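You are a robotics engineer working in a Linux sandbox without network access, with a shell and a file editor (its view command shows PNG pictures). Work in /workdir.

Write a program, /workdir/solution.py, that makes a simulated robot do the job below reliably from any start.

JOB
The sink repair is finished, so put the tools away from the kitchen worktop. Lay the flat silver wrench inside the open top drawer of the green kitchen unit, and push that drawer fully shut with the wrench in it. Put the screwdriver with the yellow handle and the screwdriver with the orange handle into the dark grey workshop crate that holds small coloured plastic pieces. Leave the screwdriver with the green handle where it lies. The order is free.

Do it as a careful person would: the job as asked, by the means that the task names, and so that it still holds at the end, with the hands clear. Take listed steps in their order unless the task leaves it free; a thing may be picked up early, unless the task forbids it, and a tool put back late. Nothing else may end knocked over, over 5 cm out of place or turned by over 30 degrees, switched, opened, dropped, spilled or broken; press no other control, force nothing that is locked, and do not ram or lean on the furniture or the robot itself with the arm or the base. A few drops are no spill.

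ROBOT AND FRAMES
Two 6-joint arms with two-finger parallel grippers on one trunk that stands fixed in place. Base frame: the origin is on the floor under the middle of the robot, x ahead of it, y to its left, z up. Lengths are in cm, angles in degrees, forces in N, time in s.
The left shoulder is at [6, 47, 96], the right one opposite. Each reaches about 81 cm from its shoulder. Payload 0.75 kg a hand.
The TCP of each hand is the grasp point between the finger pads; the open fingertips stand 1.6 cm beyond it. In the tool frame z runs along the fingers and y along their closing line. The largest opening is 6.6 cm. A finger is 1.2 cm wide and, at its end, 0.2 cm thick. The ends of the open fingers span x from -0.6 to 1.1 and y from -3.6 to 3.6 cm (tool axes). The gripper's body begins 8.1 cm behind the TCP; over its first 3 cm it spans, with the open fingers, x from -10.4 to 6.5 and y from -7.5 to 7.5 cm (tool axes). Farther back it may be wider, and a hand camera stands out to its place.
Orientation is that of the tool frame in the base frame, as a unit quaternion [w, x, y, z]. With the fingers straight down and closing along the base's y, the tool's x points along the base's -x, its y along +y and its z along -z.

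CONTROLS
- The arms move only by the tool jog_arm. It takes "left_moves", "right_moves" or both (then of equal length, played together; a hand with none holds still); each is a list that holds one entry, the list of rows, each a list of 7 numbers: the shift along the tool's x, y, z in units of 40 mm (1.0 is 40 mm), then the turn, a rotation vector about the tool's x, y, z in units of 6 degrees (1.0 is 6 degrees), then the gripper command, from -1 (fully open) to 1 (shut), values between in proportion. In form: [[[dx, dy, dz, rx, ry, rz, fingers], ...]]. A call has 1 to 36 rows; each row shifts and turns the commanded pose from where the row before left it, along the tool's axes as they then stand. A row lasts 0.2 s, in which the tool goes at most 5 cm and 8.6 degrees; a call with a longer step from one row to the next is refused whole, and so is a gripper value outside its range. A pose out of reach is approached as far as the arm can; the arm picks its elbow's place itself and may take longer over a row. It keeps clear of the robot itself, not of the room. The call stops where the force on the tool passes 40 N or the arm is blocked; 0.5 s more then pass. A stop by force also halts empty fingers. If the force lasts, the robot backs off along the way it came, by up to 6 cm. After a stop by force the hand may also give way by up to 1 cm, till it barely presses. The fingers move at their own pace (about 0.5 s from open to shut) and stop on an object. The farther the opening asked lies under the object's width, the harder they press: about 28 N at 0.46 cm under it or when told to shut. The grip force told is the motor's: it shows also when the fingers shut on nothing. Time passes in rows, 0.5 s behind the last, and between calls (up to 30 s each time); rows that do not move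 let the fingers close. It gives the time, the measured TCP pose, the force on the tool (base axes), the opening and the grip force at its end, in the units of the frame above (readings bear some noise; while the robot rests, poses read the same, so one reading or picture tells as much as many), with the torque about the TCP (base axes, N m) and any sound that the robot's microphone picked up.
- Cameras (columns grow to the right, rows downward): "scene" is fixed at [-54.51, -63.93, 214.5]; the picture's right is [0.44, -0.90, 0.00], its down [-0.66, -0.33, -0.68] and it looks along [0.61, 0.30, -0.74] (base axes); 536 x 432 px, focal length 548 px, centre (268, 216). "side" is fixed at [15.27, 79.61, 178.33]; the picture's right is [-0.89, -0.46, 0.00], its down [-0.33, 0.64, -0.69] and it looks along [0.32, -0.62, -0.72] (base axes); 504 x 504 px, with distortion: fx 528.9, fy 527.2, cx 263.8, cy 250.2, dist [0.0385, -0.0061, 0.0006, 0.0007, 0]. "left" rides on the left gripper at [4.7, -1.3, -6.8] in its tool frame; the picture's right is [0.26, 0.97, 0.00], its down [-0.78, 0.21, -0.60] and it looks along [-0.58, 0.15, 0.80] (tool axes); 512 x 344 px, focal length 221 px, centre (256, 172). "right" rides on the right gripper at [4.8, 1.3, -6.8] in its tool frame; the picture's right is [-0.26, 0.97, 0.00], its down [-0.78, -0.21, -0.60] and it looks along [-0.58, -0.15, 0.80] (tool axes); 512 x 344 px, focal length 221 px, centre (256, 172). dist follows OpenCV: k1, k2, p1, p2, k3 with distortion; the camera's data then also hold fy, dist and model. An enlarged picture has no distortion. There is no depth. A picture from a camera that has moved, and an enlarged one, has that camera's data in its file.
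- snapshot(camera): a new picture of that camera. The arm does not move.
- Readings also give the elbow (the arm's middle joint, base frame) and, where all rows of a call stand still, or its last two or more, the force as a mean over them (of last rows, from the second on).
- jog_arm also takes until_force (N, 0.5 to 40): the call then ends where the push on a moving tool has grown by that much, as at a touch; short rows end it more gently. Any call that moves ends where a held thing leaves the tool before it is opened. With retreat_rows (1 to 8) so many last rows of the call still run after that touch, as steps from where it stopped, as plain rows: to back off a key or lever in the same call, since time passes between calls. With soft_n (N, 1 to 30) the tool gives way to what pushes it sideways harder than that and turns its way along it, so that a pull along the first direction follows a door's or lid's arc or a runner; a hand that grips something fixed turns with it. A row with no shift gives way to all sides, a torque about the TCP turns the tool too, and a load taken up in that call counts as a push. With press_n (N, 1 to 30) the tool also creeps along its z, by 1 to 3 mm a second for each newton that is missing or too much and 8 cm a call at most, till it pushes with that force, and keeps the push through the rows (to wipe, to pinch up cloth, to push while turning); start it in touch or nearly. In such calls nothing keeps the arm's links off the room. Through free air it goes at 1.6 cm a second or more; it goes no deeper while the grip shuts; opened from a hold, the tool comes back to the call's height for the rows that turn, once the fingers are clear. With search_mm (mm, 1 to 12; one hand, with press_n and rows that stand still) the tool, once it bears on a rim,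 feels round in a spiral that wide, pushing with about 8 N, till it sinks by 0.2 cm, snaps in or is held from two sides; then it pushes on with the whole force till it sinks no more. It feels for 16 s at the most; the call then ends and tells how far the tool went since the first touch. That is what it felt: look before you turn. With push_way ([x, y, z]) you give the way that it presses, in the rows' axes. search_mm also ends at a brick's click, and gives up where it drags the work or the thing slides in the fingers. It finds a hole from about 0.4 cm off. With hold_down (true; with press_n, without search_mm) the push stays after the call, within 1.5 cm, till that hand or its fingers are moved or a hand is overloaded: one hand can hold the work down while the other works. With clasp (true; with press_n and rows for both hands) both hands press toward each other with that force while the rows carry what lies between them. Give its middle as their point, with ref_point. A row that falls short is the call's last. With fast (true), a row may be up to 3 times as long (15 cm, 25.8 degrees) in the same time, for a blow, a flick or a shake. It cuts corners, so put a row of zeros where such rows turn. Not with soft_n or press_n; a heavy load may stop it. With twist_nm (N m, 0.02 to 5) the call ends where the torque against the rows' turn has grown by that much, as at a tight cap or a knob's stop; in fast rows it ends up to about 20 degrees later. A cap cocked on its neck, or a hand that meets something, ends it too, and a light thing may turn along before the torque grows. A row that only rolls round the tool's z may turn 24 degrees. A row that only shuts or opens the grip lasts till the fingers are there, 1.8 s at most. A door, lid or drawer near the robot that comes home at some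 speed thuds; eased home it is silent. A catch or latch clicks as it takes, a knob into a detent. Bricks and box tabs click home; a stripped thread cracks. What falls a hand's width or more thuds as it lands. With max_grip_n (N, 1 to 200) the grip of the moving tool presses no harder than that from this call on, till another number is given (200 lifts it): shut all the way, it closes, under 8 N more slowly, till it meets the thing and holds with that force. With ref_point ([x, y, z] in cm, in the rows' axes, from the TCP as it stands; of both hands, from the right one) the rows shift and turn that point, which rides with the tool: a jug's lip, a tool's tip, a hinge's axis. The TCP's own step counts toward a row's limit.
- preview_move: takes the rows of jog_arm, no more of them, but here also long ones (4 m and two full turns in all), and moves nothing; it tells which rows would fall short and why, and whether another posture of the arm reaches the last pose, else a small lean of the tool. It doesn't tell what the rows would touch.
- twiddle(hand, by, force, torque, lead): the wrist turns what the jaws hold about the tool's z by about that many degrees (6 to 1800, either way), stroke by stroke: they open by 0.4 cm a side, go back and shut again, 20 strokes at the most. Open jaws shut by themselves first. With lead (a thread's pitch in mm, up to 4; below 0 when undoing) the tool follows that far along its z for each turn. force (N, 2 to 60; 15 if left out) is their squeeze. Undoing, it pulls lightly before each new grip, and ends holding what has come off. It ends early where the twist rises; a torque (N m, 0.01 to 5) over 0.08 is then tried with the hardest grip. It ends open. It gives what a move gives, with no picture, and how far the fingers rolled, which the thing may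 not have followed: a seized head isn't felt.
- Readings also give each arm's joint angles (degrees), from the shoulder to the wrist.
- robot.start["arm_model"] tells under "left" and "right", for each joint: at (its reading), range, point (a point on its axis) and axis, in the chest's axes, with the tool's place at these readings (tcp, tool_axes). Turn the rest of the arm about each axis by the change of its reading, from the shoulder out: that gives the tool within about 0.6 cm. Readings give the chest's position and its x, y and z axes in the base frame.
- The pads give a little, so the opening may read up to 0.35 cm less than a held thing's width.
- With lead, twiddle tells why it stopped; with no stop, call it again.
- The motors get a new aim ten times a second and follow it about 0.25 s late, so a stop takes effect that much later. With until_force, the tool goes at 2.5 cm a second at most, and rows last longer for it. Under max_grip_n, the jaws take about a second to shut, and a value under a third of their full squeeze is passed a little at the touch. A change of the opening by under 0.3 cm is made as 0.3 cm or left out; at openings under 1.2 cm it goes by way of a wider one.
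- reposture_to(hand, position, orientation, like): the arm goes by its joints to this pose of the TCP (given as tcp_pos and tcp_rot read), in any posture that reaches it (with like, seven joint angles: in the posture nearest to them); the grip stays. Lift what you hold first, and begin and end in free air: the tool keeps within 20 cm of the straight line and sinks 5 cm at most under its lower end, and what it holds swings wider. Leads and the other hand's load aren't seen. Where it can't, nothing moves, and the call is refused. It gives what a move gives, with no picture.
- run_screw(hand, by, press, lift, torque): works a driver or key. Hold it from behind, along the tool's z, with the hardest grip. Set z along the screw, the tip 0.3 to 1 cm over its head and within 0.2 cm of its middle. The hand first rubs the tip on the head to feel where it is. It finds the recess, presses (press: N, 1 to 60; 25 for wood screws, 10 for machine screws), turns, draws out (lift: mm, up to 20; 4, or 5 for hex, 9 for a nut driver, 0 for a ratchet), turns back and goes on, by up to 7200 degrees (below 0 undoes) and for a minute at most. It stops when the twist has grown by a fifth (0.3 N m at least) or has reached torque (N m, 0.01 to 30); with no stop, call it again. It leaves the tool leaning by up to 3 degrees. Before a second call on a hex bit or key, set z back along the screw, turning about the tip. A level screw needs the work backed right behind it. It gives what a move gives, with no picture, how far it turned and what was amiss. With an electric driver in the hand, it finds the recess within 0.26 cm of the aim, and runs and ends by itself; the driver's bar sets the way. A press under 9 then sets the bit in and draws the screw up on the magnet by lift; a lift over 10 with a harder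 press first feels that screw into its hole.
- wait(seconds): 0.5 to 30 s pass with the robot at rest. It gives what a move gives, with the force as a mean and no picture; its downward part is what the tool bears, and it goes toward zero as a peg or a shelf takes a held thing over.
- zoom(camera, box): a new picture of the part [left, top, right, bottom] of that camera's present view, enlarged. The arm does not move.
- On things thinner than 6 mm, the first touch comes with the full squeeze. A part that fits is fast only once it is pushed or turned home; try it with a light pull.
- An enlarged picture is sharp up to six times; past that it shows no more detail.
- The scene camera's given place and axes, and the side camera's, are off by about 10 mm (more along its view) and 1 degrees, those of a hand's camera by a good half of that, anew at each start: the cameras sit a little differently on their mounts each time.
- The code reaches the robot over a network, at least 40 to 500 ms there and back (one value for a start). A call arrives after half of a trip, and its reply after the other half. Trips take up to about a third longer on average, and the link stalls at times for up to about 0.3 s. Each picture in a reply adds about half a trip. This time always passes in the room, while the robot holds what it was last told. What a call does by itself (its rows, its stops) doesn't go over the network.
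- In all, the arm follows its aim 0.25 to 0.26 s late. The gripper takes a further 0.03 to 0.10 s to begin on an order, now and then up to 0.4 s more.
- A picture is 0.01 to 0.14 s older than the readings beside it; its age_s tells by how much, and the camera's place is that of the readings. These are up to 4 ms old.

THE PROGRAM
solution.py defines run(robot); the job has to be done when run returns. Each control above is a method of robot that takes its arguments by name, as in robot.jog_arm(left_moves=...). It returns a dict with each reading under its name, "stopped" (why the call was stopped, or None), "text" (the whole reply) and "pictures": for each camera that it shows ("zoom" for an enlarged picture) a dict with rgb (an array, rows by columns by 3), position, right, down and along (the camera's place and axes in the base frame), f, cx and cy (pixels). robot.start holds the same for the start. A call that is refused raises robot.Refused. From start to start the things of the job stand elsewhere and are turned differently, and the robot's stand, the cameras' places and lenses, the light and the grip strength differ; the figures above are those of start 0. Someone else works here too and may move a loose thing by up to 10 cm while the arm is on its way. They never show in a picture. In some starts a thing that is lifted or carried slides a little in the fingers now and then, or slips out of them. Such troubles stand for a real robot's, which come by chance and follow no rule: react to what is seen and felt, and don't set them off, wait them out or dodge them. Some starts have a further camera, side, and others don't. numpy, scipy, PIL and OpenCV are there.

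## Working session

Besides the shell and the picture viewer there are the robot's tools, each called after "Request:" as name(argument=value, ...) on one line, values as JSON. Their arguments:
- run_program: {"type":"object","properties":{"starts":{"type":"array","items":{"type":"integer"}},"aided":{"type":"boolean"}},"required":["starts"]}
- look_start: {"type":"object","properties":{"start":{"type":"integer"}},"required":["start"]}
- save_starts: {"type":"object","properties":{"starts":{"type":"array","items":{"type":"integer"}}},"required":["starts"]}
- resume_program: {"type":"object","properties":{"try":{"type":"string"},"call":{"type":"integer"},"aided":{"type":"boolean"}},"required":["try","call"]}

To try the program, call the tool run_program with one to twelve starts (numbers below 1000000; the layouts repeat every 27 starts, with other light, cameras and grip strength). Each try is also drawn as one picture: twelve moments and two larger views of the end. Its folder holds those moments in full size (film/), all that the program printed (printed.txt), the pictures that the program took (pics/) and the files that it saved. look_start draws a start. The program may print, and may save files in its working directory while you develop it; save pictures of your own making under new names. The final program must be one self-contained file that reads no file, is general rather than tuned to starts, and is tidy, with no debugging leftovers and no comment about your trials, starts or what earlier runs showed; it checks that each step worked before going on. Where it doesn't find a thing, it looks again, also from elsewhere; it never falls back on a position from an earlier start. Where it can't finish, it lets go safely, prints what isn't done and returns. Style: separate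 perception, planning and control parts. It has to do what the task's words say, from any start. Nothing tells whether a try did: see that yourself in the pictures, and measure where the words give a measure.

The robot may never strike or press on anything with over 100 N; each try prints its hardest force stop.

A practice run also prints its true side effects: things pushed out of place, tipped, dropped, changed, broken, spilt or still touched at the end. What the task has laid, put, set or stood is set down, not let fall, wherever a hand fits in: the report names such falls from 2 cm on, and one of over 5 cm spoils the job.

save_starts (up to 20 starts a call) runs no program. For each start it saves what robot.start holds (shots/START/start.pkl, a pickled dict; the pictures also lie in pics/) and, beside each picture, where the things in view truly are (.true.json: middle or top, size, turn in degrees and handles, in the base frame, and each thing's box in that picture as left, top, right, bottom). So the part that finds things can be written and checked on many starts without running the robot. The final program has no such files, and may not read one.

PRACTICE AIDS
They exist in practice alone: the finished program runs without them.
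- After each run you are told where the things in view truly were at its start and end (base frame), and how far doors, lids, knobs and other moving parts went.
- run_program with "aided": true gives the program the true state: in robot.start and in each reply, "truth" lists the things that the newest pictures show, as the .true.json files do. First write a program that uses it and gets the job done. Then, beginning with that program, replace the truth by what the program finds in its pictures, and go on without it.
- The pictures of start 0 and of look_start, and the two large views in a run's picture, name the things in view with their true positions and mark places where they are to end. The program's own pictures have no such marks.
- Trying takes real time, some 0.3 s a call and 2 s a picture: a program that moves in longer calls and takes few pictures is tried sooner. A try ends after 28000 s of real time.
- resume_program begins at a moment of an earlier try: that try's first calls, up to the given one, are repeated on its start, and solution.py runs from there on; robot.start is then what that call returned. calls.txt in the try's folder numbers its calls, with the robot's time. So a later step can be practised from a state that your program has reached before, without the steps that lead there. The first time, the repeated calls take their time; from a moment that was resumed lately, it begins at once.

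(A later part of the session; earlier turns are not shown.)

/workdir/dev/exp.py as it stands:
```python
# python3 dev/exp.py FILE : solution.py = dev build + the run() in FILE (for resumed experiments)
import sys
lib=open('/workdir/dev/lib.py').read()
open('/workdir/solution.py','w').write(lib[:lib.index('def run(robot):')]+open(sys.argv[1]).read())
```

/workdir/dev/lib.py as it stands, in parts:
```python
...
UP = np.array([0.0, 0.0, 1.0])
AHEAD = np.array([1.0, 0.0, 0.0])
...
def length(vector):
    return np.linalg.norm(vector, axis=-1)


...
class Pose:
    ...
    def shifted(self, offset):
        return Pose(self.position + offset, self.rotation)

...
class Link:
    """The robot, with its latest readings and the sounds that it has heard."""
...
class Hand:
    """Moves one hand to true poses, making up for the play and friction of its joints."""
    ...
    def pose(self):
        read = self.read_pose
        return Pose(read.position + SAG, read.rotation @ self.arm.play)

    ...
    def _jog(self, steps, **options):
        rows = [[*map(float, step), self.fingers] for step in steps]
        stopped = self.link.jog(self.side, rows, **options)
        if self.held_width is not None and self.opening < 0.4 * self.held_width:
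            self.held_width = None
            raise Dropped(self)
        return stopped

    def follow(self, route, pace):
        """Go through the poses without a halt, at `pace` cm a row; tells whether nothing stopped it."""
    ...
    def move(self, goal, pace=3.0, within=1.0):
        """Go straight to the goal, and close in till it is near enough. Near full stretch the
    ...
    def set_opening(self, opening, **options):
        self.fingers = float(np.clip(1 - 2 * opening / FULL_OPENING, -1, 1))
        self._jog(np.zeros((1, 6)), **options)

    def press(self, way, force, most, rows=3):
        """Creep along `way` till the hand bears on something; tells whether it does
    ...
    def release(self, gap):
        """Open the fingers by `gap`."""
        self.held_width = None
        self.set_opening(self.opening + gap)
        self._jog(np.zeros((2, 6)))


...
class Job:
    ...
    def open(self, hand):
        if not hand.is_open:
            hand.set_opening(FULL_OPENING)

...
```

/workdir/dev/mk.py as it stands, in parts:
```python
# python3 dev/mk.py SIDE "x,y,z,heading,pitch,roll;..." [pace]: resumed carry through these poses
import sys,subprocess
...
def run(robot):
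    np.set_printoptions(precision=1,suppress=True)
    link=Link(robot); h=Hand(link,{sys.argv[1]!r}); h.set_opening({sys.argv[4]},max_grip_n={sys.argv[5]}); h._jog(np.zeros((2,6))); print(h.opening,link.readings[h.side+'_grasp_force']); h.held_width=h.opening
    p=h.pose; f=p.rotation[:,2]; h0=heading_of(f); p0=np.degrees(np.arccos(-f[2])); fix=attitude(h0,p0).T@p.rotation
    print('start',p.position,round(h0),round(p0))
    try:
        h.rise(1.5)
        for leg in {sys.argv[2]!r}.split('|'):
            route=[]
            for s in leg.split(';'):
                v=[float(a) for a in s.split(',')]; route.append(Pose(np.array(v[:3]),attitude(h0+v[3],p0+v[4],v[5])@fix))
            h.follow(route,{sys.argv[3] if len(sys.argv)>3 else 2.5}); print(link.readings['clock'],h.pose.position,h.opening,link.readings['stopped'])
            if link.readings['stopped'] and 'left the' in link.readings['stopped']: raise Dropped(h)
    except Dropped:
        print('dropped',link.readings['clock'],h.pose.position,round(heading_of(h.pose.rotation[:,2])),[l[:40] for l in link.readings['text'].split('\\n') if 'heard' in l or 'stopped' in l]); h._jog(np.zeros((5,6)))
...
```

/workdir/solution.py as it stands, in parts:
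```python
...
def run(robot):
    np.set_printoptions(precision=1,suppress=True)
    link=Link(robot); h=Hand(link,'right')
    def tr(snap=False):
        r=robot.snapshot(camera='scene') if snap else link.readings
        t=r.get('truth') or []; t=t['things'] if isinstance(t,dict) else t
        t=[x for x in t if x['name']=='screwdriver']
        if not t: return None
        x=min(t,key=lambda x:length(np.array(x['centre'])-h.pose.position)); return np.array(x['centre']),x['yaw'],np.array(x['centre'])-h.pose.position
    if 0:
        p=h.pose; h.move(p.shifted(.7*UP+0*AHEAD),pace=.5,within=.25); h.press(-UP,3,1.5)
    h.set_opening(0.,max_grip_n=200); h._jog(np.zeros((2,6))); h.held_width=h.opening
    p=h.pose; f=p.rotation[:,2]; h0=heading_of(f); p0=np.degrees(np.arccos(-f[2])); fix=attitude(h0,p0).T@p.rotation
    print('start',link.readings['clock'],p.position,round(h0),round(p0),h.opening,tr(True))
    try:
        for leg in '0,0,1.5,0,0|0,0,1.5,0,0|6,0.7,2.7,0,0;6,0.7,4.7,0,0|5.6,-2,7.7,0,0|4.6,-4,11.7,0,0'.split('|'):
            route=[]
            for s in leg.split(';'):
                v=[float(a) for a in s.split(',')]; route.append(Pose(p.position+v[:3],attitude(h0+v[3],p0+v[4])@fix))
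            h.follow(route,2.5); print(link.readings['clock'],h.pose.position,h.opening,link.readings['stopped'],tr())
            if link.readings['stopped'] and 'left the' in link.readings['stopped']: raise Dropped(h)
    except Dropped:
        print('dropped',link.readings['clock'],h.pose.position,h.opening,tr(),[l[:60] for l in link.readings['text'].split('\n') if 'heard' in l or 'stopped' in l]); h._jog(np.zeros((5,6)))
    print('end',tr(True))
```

Request:
resume_program(try="runs/010_start41", call=123, aided=true)

```text
start 41: the program ran to its end; ended at 246 s after 9 calls; force stops 0; side effects: driver is still touched; picture: runs/019_start41/film.png
truly, at the start (base frame, cm): ten millimeter wrench middle [71.3, -38.1, 91.3], turned -163.0 degrees; top kitchen unit drawer inside top [54.8, -72.9, 76.8], turned -90.0 degrees; top kitchen unit drawer middle [48.2, -72.9, 78.7], slid to 32.0 (shut 0.0, open 47.5); screwdriver middle [52.0, -5.3, 92.1], turned 82.0 degrees; scrap crate middle [78.5, 48.6, 97.0], turned 178.0 degrees; screwdriver middle [52.0, 15.7, 92.1], turned 82.0 degrees; failed print middle [62.3, 52.5, 92.6], turned 151.0 degrees; failed print middle [63.8, 47.8, 92.6], turned 50.0 degrees; failed print middle [62.7, 57.9, 92.6], turned 1.0 degrees; failed print middle [65.2, 39.2, 92.6], turned 120.0 degrees
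truly, at the end (base frame, cm): top kitchen unit drawer middle [80.2, -72.9, 78.7], slid to -0.0 (shut 0.0, open 47.5); screwdriver middle [56.8, -9.4, 103.7], turned 48.0 degrees; scrap crate middle [78.5, 48.6, 97.0], turned 178.0 degrees; screwdriver middle [69.2, 43.4, 92.6], turned 119.0 degrees; failed print middle [62.3, 52.5, 92.6], turned 151.0 degrees; failed print middle [63.8, 47.8, 92.6], turned 50.0 degrees; failed print middle [62.7, 57.9, 92.6], turned 1.0 degrees; failed print middle [65.3, 39.0, 92.6], turned 119.0 degrees; failed print middle [67.4, 56.8, 92.6], turned 4.0 degrees; failed print middle [70.7, 50.1, 92.6], turned -19.0 degrees; tap spout middle [102.7, 0.0, 118.2], turned to 0.0 degrees (shut 0.0, open 60.0)
truly, parts that move: top kitchen unit drawer slides from 0 (shut) to 475 (open) mm: 320 at the start, -0 to 320 on the way, -0 at the end; tap spout turns from 0 (shut) to 60 (open) degrees: 0 at the start, 0 to 0 on the way, 0 at the end
start 237.1 [56.3 -5.5 92.3] 3 42 2.15 (array([52. , -5.3, 92.1]), 35.0, array([-4.3,  0.2, -0.2]))
239.1 [56.1 -5.6 92.4] 2.15 None (array([51.8, -5.5, 92.2]), -143.0, array([-4.3,  0.1, -0.2]))
240.4 [56.2 -5.6 93.1] 2.15 None (array([52. , -5.4, 93. ]), -146.0, array([-4.2,  0.2, -0.1]))
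242.0 [61.2 -4.6 96.2] 2.15 None (array([57. , -4.5, 96. ]), 35.0, array([-4.2,  0.1, -0.2]))
243.4 [61.9 -7.7 96.8] 2.15 None (array([57.8, -7.5, 96.7]), -132.0, array([-4.1,  0.2, -0.1]))
244.9 [ 61.   -9.6 104.2] 2.13 None (array([ 56.8,  -9.4, 103.8]), 48.0, array([-4.2,  0.2, -0.4]))
end (array([ 56.8,  -9.4, 103.7]), 48.0, array([-4.2,  0.2, -0.5]))
```

```bash
cd /workdir && cat > dev/mk3.py <<'EOF'
# python3 dev/mk3.py SIDE shift grip inward cycles : slide in, regrip, lift and lower again and again; how does a slipped tool land?
import sys,subprocess
open('/tmp/e1.py','w').write(f'''
def run(robot):
    np.set_printoptions(precision=1,suppress=True)
    link=Link(robot); h=Hand(link,{sys.argv[1]!r})
    def tr(snap=False):
        r=robot.snapshot(camera='scene') if snap else link.readings
        t=r.get('truth') or []; t=t['things'] if isinstance(t,dict) else t
        t=[x for x in t if x['name']=='screwdriver']
        if not t: return None
        x=min(t,key=lambda x:length(np.array(x['centre'])-h.pose.position)); return np.array(x['centre'])-h.pose.position
    def grip():
        h.set_opening(0.,max_grip_n={sys.argv[3]}); h._jog(np.zeros((2,6))); h.held_width=h.opening
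    grip(); tr(True)
    p=h.pose; h.follow([p.shifted(.8*UP),p.shifted(.8*UP+{sys.argv[4]}*AHEAD)],1.); h.press(-UP,3,2.); h.release(1.)
    p=h.pose; h.move(p.shifted(.7*UP+{sys.argv[2]}*AHEAD),pace=.5,within=.25); h.press(-UP,3,1.5)
    try:
        for k in range({sys.argv[5]}):
            grip(); p=h.pose; a=tr()
            h.follow([p.shifted(12*UP)],2.5); b=tr(); w=h.opening
            h.move(p.shifted(1*UP),pace=2.5,within=.6); print(link.readings['clock'],p.position,a,b,tr(),w,h.opening)
            h.press(-UP,3,2.); h.release(1.)
    except Dropped:
        print('dropped',link.readings['clock'],p.position,a,h.pose.position,h.opening,tr(),[l[:60] for l in link.readings['text'].split('\\\\n') if 'heard' in l or 'stopped' in l]); h._jog(np.zeros((5,6)))
    print('end',tr(True))
''')
subprocess.run(['python3','dev/exp.py','/tmp/e1.py'])
EOF
python3 dev/mk3.py right 0 200 5.5 8
```

```text
(no output)
```

Request:
resume_program(try="runs/010_start41", call=123, aided=true)

```text
start 41: the program ran to its end; ended at 265 s after 21 calls; force stops 1, the hardest at 40 N; side effects: driver was dropped, not set down; screwdriver was let fall 6 cm into its place; picture: runs/020_start41/film.png
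truly, at the start (base frame, cm): ten millimeter wrench middle [71.3, -38.1, 91.3], turned -163.0 degrees; top kitchen unit drawer inside top [54.8, -72.9, 76.8], turned -90.0 degrees; top kitchen unit drawer middle [48.2, -72.9, 78.7], slid to 32.0 (shut 0.0, open 47.5); screwdriver middle [52.0, -5.3, 92.1], turned 82.0 degrees; scrap crate middle [78.5, 48.6, 97.0], turned 178.0 degrees; screwdriver middle [52.0, 15.7, 92.1], turned 82.0 degrees; failed print middle [62.3, 52.5, 92.6], turned 151.0 degrees; failed print middle [63.8, 47.8, 92.6], turned 50.0 degrees; failed print middle [62.7, 57.9, 92.6], turned 1.0 degrees; failed print middle [65.2, 39.2, 92.6], turned 120.0 degrees
truly, at the end (base frame, cm): top kitchen unit drawer middle [80.2, -72.9, 78.7], slid to -0.0 (shut 0.0, open 47.5); screwdriver middle [55.0, -4.4, 92.1], turned 75.0 degrees; scrap crate middle [78.5, 48.6, 97.0], turned 178.0 degrees; screwdriver middle [69.2, 43.4, 92.6], turned 119.0 degrees; failed print middle [62.3, 52.5, 92.6], turned 151.0 degrees; failed print middle [63.8, 47.8, 92.6], turned 50.0 degrees; failed print middle [62.7, 57.9, 92.6], turned 1.0 degrees; failed print middle [65.3, 39.0, 92.6], turned 119.0 degrees; failed print middle [67.4, 56.8, 92.6], turned 4.0 degrees; failed print middle [70.7, 50.1, 92.6], turned -19.0 degrees
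truly, parts that move: top kitchen unit drawer slides from 0 (shut) to 475 (open) mm: 320 at the start, -0 to 320 on the way, -0 at the end
dropped 262.6 [59.7 -4.4 92.3] [-4.2  0.2 -0.2] [59.4 -4.4 97.9] 0.0 [-4.4 -0.  -5.8] ['clock: 262.6\nleft_tcp_pos: [33.46, 46.99, 116.69]\nleft_tcp_r']
end [-4.5 -0.  -5.6]
```

```bash
cd /workdir && sed -i "s/split('\\\\\\\\\\\\\\\\n')/splitlines()/" dev/mk3.py && grep -c splitlines dev/mk3.py; python3 dev/mk3.py left 0 200 5.5 3
```

```text
1
```

Request:
resume_program(try="runs/010_start30", call=85, aided=true)

```text
start 30: the program ran to its end; ended at 200 s after 55 calls; force stops 3, the hardest at 40 N; side effects: none; picture: runs/021_start30/film.png
truly, at the start (base frame, cm): ten millimeter wrench middle [73.0, -39.7, 91.3], turned 40.0 degrees; top kitchen unit drawer inside top [59.8, -72.9, 76.8], turned -90.0 degrees; top kitchen unit drawer middle [53.2, -72.9, 78.7], slid to 32.0 (shut 0.0, open 47.5); screwdriver middle [57.0, -5.3, 92.1], turned 82.0 degrees; scrap crate middle [79.2, 40.3, 97.2], turned -8.0 degrees; screwdriver middle [57.0, 15.7, 92.1], turned 82.0 degrees; failed print middle [65.9, 48.6, 92.7], turned 75.0 degrees; failed print middle [65.6, 53.4, 92.7], turned -12.0 degrees; failed print middle [65.9, 41.9, 92.8], turned 152.0 degrees; failed print middle [63.9, 32.9, 92.9], turned 72.0 degrees
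truly, at the end (base frame, cm): top kitchen unit drawer middle [85.2, -72.9, 78.7], slid to 0.0 (shut 0.0, open 47.5); screwdriver middle [57.0, -5.3, 92.1], turned 82.0 degrees; scrap crate middle [79.2, 40.3, 97.2], turned -8.0 degrees; screwdriver middle [60.7, 14.9, 92.1], turned 90.0 degrees; failed print middle [73.6, 30.7, 92.9], turned 38.0 degrees; failed print middle [63.9, 32.9, 92.9], turned 72.0 degrees; failed print middle [68.7, 33.3, 92.9], turned -49.0 degrees; failed print middle [78.6, 32.1, 92.9], turned 150.0 degrees; failed print middle [82.3, 28.6, 92.9], turned 88.0 degrees; failed print middle [72.9, 36.5, 92.9], turned 115.0 degrees; failed print middle [83.9, 33.7, 92.9], turned 105.0 degrees; failed print middle [80.2, 37.0, 92.9], turned -178.0 degrees; failed print middle [65.9, 41.9, 92.8], turned 152.0 degrees; failed print middle [89.4, 30.9, 92.9], turned 178.0 degrees; failed print middle [76.0, 43.0, 92.8], turned -20.0 degrees; failed print middle [80.7, 41.8, 92.8], turned 8.0 degrees
truly, parts that move: top kitchen unit drawer slides from 0 (shut) to 475 (open) mm: 320 at the start, 0 to 320 on the way, 0 at the end
162.2 [65.7 16.1 92.1] [-5.2 -0.7  0. ] [-5.  -0.5  0.1] [-5.1 -0.7  0.1] 2.11 2.11
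177.0 [65.7 15.9 92.7] [-5.3 -0.7 -0.5] [-5.1 -0.6 -0.7] [-5.3 -0.7 -0.5] 2.11 2.11
191.3 [65.7 15.8 92.7] [-5.2 -0.8 -0.6] [-5.1 -0.6 -0.5] [-5.1 -0.8 -1. ] 2.15 2.11
end [-5.3 -0.8 -1. ]
```

```bash
cd /workdir && python3 - <<'EOF'
s=open('dev/mk.py').read()
s=s.replace("    p=h.pose;","    tr=lambda:[(x['centre'],x['yaw']) for x in (lambda t:t['things'] if isinstance(t,dict) else t)(link.readings.get('truth') or []) if x['name']=='screwdriver']\n    p=h.pose;")
s=s.replace("link.readings['stopped'])\n","link.readings['stopped'],tr())\n").replace("h._jog(np.zeros((5,6)))","print(tr()); h._jog(np.zeros((1,6))); print(link.readings['clock'],tr())")
open('dev/mk.py','w').write(s)
EOF
diff <(sed -n '/^def run/,$p' runs/013_start30/solution.py) <(sed -n '/^def run/,$p' runs/014_start30/solution.py); sed -n '/^def run/,$p' runs/013_start30/solution.py | head -5;  python3 dev/mk.py left "67,16.5,94.2,0,0,0|67,16.5,101,-5,3,0;66.5,17,110,-10,10,0;72,33,110,-10,5,0" 2.5 0 200
```

```text
3c3
<     link=Link(robot); h=Hand(link,'left'); h.fingers=1.; h.held_width=h.opening
---
>     link=Link(robot); h=Hand(link,'left'); h.set_opening(1.9); h._jog(np.zeros((2,6))); print(h.opening,link.readings[h.side+'_grasp_force']); h.held_width=h.opening
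12a13
>             if link.readings['stopped'] and 'left the' in link.readings['stopped']: raise Dropped(h)
def run(robot):
    np.set_printoptions(precision=1,suppress=True)
    link=Link(robot); h=Hand(link,'left'); h.fingers=1.; h.held_width=h.opening
    p=h.pose; f=p.rotation[:,2]; h0=heading_of(f); p0=np.degrees(np.arccos(-f[2])); fix=attitude(h0,p0).T@p.rotation
    print('start',p.position,round(h0),round(p0))
```

Request:
resume_program(try="runs/010_start30", call=85, aided=true)

```text
start 30: the program ran to its end; ended at 143 s after 8 calls; force stops 1, the hardest at 40 N; side effects: driver is still touched; driver does not stay where it was left; picture: runs/022_start30/film.png
truly, at the start (base frame, cm): ten millimeter wrench middle [73.0, -39.7, 91.3], turned 40.0 degrees; top kitchen unit drawer inside top [59.8, -72.9, 76.8], turned -90.0 degrees; top kitchen unit drawer middle [53.2, -72.9, 78.7], slid to 32.0 (shut 0.0, open 47.5); screwdriver middle [57.0, -5.3, 92.1], turned 82.0 degrees; scrap crate middle [79.2, 40.3, 97.2], turned -8.0 degrees; screwdriver middle [57.0, 15.7, 92.1], turned 82.0 degrees; failed print middle [65.9, 48.6, 92.7], turned 75.0 degrees; failed print middle [65.6, 53.4, 92.7], turned -12.0 degrees; failed print middle [65.9, 41.9, 92.8], turned 152.0 degrees; failed print middle [63.9, 32.9, 92.9], turned 72.0 degrees
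truly, at the end (base frame, cm): top kitchen unit drawer middle [85.2, -72.9, 78.7], slid to 0.0 (shut 0.0, open 47.5); screwdriver middle [57.0, -5.3, 92.1], turned 82.0 degrees; scrap crate middle [79.2, 40.3, 97.2], turned -8.0 degrees; screwdriver middle [64.5, 21.9, 106.7], turned 2.0 degrees; failed print middle [73.6, 30.7, 92.9], turned 38.0 degrees; failed print middle [68.7, 33.3, 92.9], turned -49.0 degrees; failed print middle [63.9, 32.9, 92.9], turned 72.0 degrees; failed print middle [78.6, 32.1, 92.9], turned 150.0 degrees; failed print middle [82.3, 28.6, 92.9], turned 88.0 degrees; failed print middle [72.9, 36.5, 92.9], turned 115.0 degrees; failed print middle [80.2, 37.0, 92.9], turned -178.0 degrees; failed print middle [83.9, 33.7, 92.9], turned 105.0 degrees; failed print middle [65.9, 41.9, 92.8], turned 152.0 degrees; failed print middle [89.4, 30.9, 92.9], turned 178.0 degrees; failed print middle [76.0, 43.0, 92.8], turned -20.0 degrees; failed print middle [80.7, 41.8, 92.8], turned 8.0 degrees
truly, parts that move: top kitchen unit drawer slides from 0 (shut) to 475 (open) mm: 320 at the start, 0 to 320 on the way, 0 at the end
2.15 32.4
start [61.6 16.6 92.1] 3 42
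140.1 [66.7 16.1 97.3] 2.15 None [([57.0, -5.3, 92.1], 82.0), ([62.2, 15.4, 97.1], -25.0)]
142.7 [ 68.9  21.7 107.2] 2.11 stopped in row 10 (left hand): the force on the tool passed its limit at 40 N (the readings are from after the stop); the commanded pose is now the measured one [([57.0, -5.3, 92.1], 82.0), ([64.5, 21.9, 106.7], 1.0)]
```

```bash
cd /workdir && ls runs/013_start30/film runs/014_start30/film; grep -n -B12 -A3 "SETBACK" runs/010_start30/log.txt | head -40 | cut -c1-230;  grep -n -B12 -A1 "SETBACK" runs/010_start41/log.txt | head -16 | cut -c1-230
```

```text
runs/013_start30/film:
00_0s.png
01_11s.png
02_23s.png
03_41s.png
04_53s.png
05_63s.png
06_78s.png
07_90s.png
08_100s.png
09_117s.png
10_131s.png
11_142s.png

runs/014_start30/film:
00_0s.png
01_11s.png
02_23s.png
03_41s.png
04_53s.png
05_63s.png
06_78s.png
07_90s.png
08_100s.png
09_117s.png
10_131s.png
11_142s.png
103-    jog 130.90 l 3 {'press_n': 3} [61.65, 16.54, 92.49] F [4.2, -6.4, 9.4] w 5.22 res 6.8 
104-    jog 132.10 l 3 {'press_n': 3} [61.64, 16.54, 92.49] F [3.5, -4.4, 8.5] w 5.22 res 6.8 
105-touch [ 0.08 -0.04 -0.5 ]
106-    jog 133.60 l 1  [61.64, 16.56, 92.5] F [-5.8, 4.0, 3.5] w 2.15 res 6.8 
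107-    jog 134.70 l 2  [61.64, 16.56, 92.5] F [-4.3, 4.2, 4.2] w 2.15 res 6.8 
108-grip 2.15
109-    jog 135.80 l 2  [61.43, 16.69, 92.55] F [-13.4, 9.6, -3.3] w 2.15 res 6.7 
110-    jog 136.80 l 2  [61.45, 16.67, 92.84] F [-8.9, 8.1, -6.4] w 2.15 res 6.5 
111-    jog 137.80 l 2  [61.66, 16.59, 93.19] F [7.8, -6.2, -5.8] w 2.15 res 6.4 
112-    jog 138.80 l 2  [61.65, 16.53, 93.59] F [3.2, -1.8, -10.0] w 2.15 res 6.4 
113-carry [ 64.96  21.82 110.3 ] [ 74.89  37.69 110.3 ]
114-    jog 141.00 l 16  [63.3, 19.06, 102.43] F [-6.6, 4.8, -3.2] w 0.00 res 5.2 ['heard: thud', 'stopped in row 5 (left hand): the held thing left the tool; the commanded pose is now the measured one']
115:SETBACK it slipped out of the fingers
116-===== put the orange screwdriver into the crate
117-    jog 143.90 l 10  [42.87, 34.91, 116.2] F [3.9, -2.5, -5.8] w 0.00 res 9.6 
118-    jog 145.70 l 6  [33.17, 47.01, 117.85] F [12.6, -0.3, 10.3] w 0.00 res 14.0 
--
176-    jog 214.40 l 5  [59.39, 13.36, 103.02] F [5.1, -3.1, 8.2] w 6.59 res 4.2 
177-  view 33 locate orange screwdriver left play [-1.32  0.11 -0.95] mount [ 4.14 -1.23 -6.75]
178-search orange screwdriver [68.7 -4.7 91. ] None 0.17
179-    jog 216.90 l 4  [59.23, 19.8, 106.07] F [-1.0, -0.5, -9.1] w 6.59 res 4.2 
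180-    jog 218.00 l 2  [58.78, 20.27, 109.53] F [-1.5, -0.7, -9.0] w 6.59 res 4.0 
181-    jog 220.20 l 8  [57.0, 41.35, 109.62] F [-4.1, -0.6, -9.5] w 6.59 res 4.8 
182-  view 34 locate orange screwdriver left play [-2.01 -0.08 -1.77] mount [ 4.12 -1.26 -6.76]
183-search orange screwdriver [68.7  32.89 91.  ] None 0.48
184-    jog 223.40 l 7  [55.23, 59.41, 110.69] F [-22.7, -9.2, -12.9] w 6.59 res 4.3 
185-    jog 224.70 l 3  [55.74, 59.58, 109.13] F [-0.9, -0.1, 4.1] w 6.59 res 4.4 
186-  view 35 locate orange screwdriver left play [-1.96  0.43 -1.49] mount [ 4.08 -1.18 -6.79]
187-search orange screwdriver [68.7  51.68 91.  ] None 0.45
188:SETBACK the orange screwdriver is not to be seen
189-===== put the orange screwdriver into the crate
190-    jog 228.40 l 10  [33.65, 47.13, 116.6] F [12.5, 1.8, 9.8] w 6.59 res 14.7 
191-    jog 233.30 l 10  [50.3, 25.19, 110.26] F [-19.1, 8.9, -13.4] w 6.59 res 5.9 
--
247-    jog 295.60 l 3  [58.09, 21.6, 109.86] F [-27.3, 11.3, -14.4] w 6.59 res 1.7 
248-    jog 297.20 l 4  [59.41, 13.35, 102.08] F [6.5, -2.1, 6.3] w 6.59 res 5.2 
249-  view 53 locate orange screwdriver left play [-1.28  0.19 -0.91] mount [ 4.13 -1.23 -6.73]
250-search orange screwdriver [68.8 -4.7 91. ] None 0.15
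251-    jog 299.80 l 4  [58.98, 19.83, 106.91] F [-8.2, 1.8, -9.6] w 6.59 res 2.6 
252-    jog 301.20 l 4  [58.87, 20.5, 108.82] F [8.7, -3.2, -1.3] w 6.59 res 2.5 
149-    jog 231.40 r 3 {'press_n': 3} [56.24, -5.49, 92.76] F [1.6, 3.4, 8.8] w 5.21 res 4.3 
150-    jog 233.00 r 3 {'press_n': 3} [56.24, -5.48, 92.75] F [-0.2, 2.6, 9.4] w 5.21 res 4.3 
151-    jog 234.50 r 3 {'press_n': 3} [56.23, -5.48, 92.74] F [-1.0, 2.2, 8.6] w 5.22 res 4.3 
152-touch [ 0.05 -0.06 -0.32]
153-    jog 235.80 r 1  [56.29, -5.54, 92.7] F [4.7, 6.6, 8.0] w 2.15 res 4.3 
154-    jog 237.10 r 2  [56.3, -5.54, 92.7] F [3.4, 4.8, 8.8] w 2.15 res 4.4 
155-grip 2.15
156-    jog 238.50 r 2  [56.14, -5.62, 92.74] F [-8.9, -9.9, -2.0] w 2.15 res 4.2 
157-    jog 239.80 r 2  [56.15, -5.5, 93.36] F [-11.1, -12.1, -6.5] w 2.15 res 4.0 
158-    jog 241.10 r 2  [56.44, -5.56, 93.7] F [18.0, 19.7, 0.9] w 2.15 res 3.9 
159-carry [59.53 -3.02 95.54] [59.42 -0.32 95.54]
160-    jog 243.70 r 6  [59.53, -0.85, 97.62] F [-3.3, -3.2, -1.1] w 0.00 res 2.9 ['heard: thud, thud', 'stopped in row 6 (right hand): the held thing left the tool; the commanded pose is now the measured one']
161:SETBACK it slipped out of the fingers
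162-===== put the yellow screwdriver into the crate
--
213-  view 38 locate yellow screwdriver left play [-0.56  3.06  5.42] mount [ 4.26 -0.63 -6.9 ]
```

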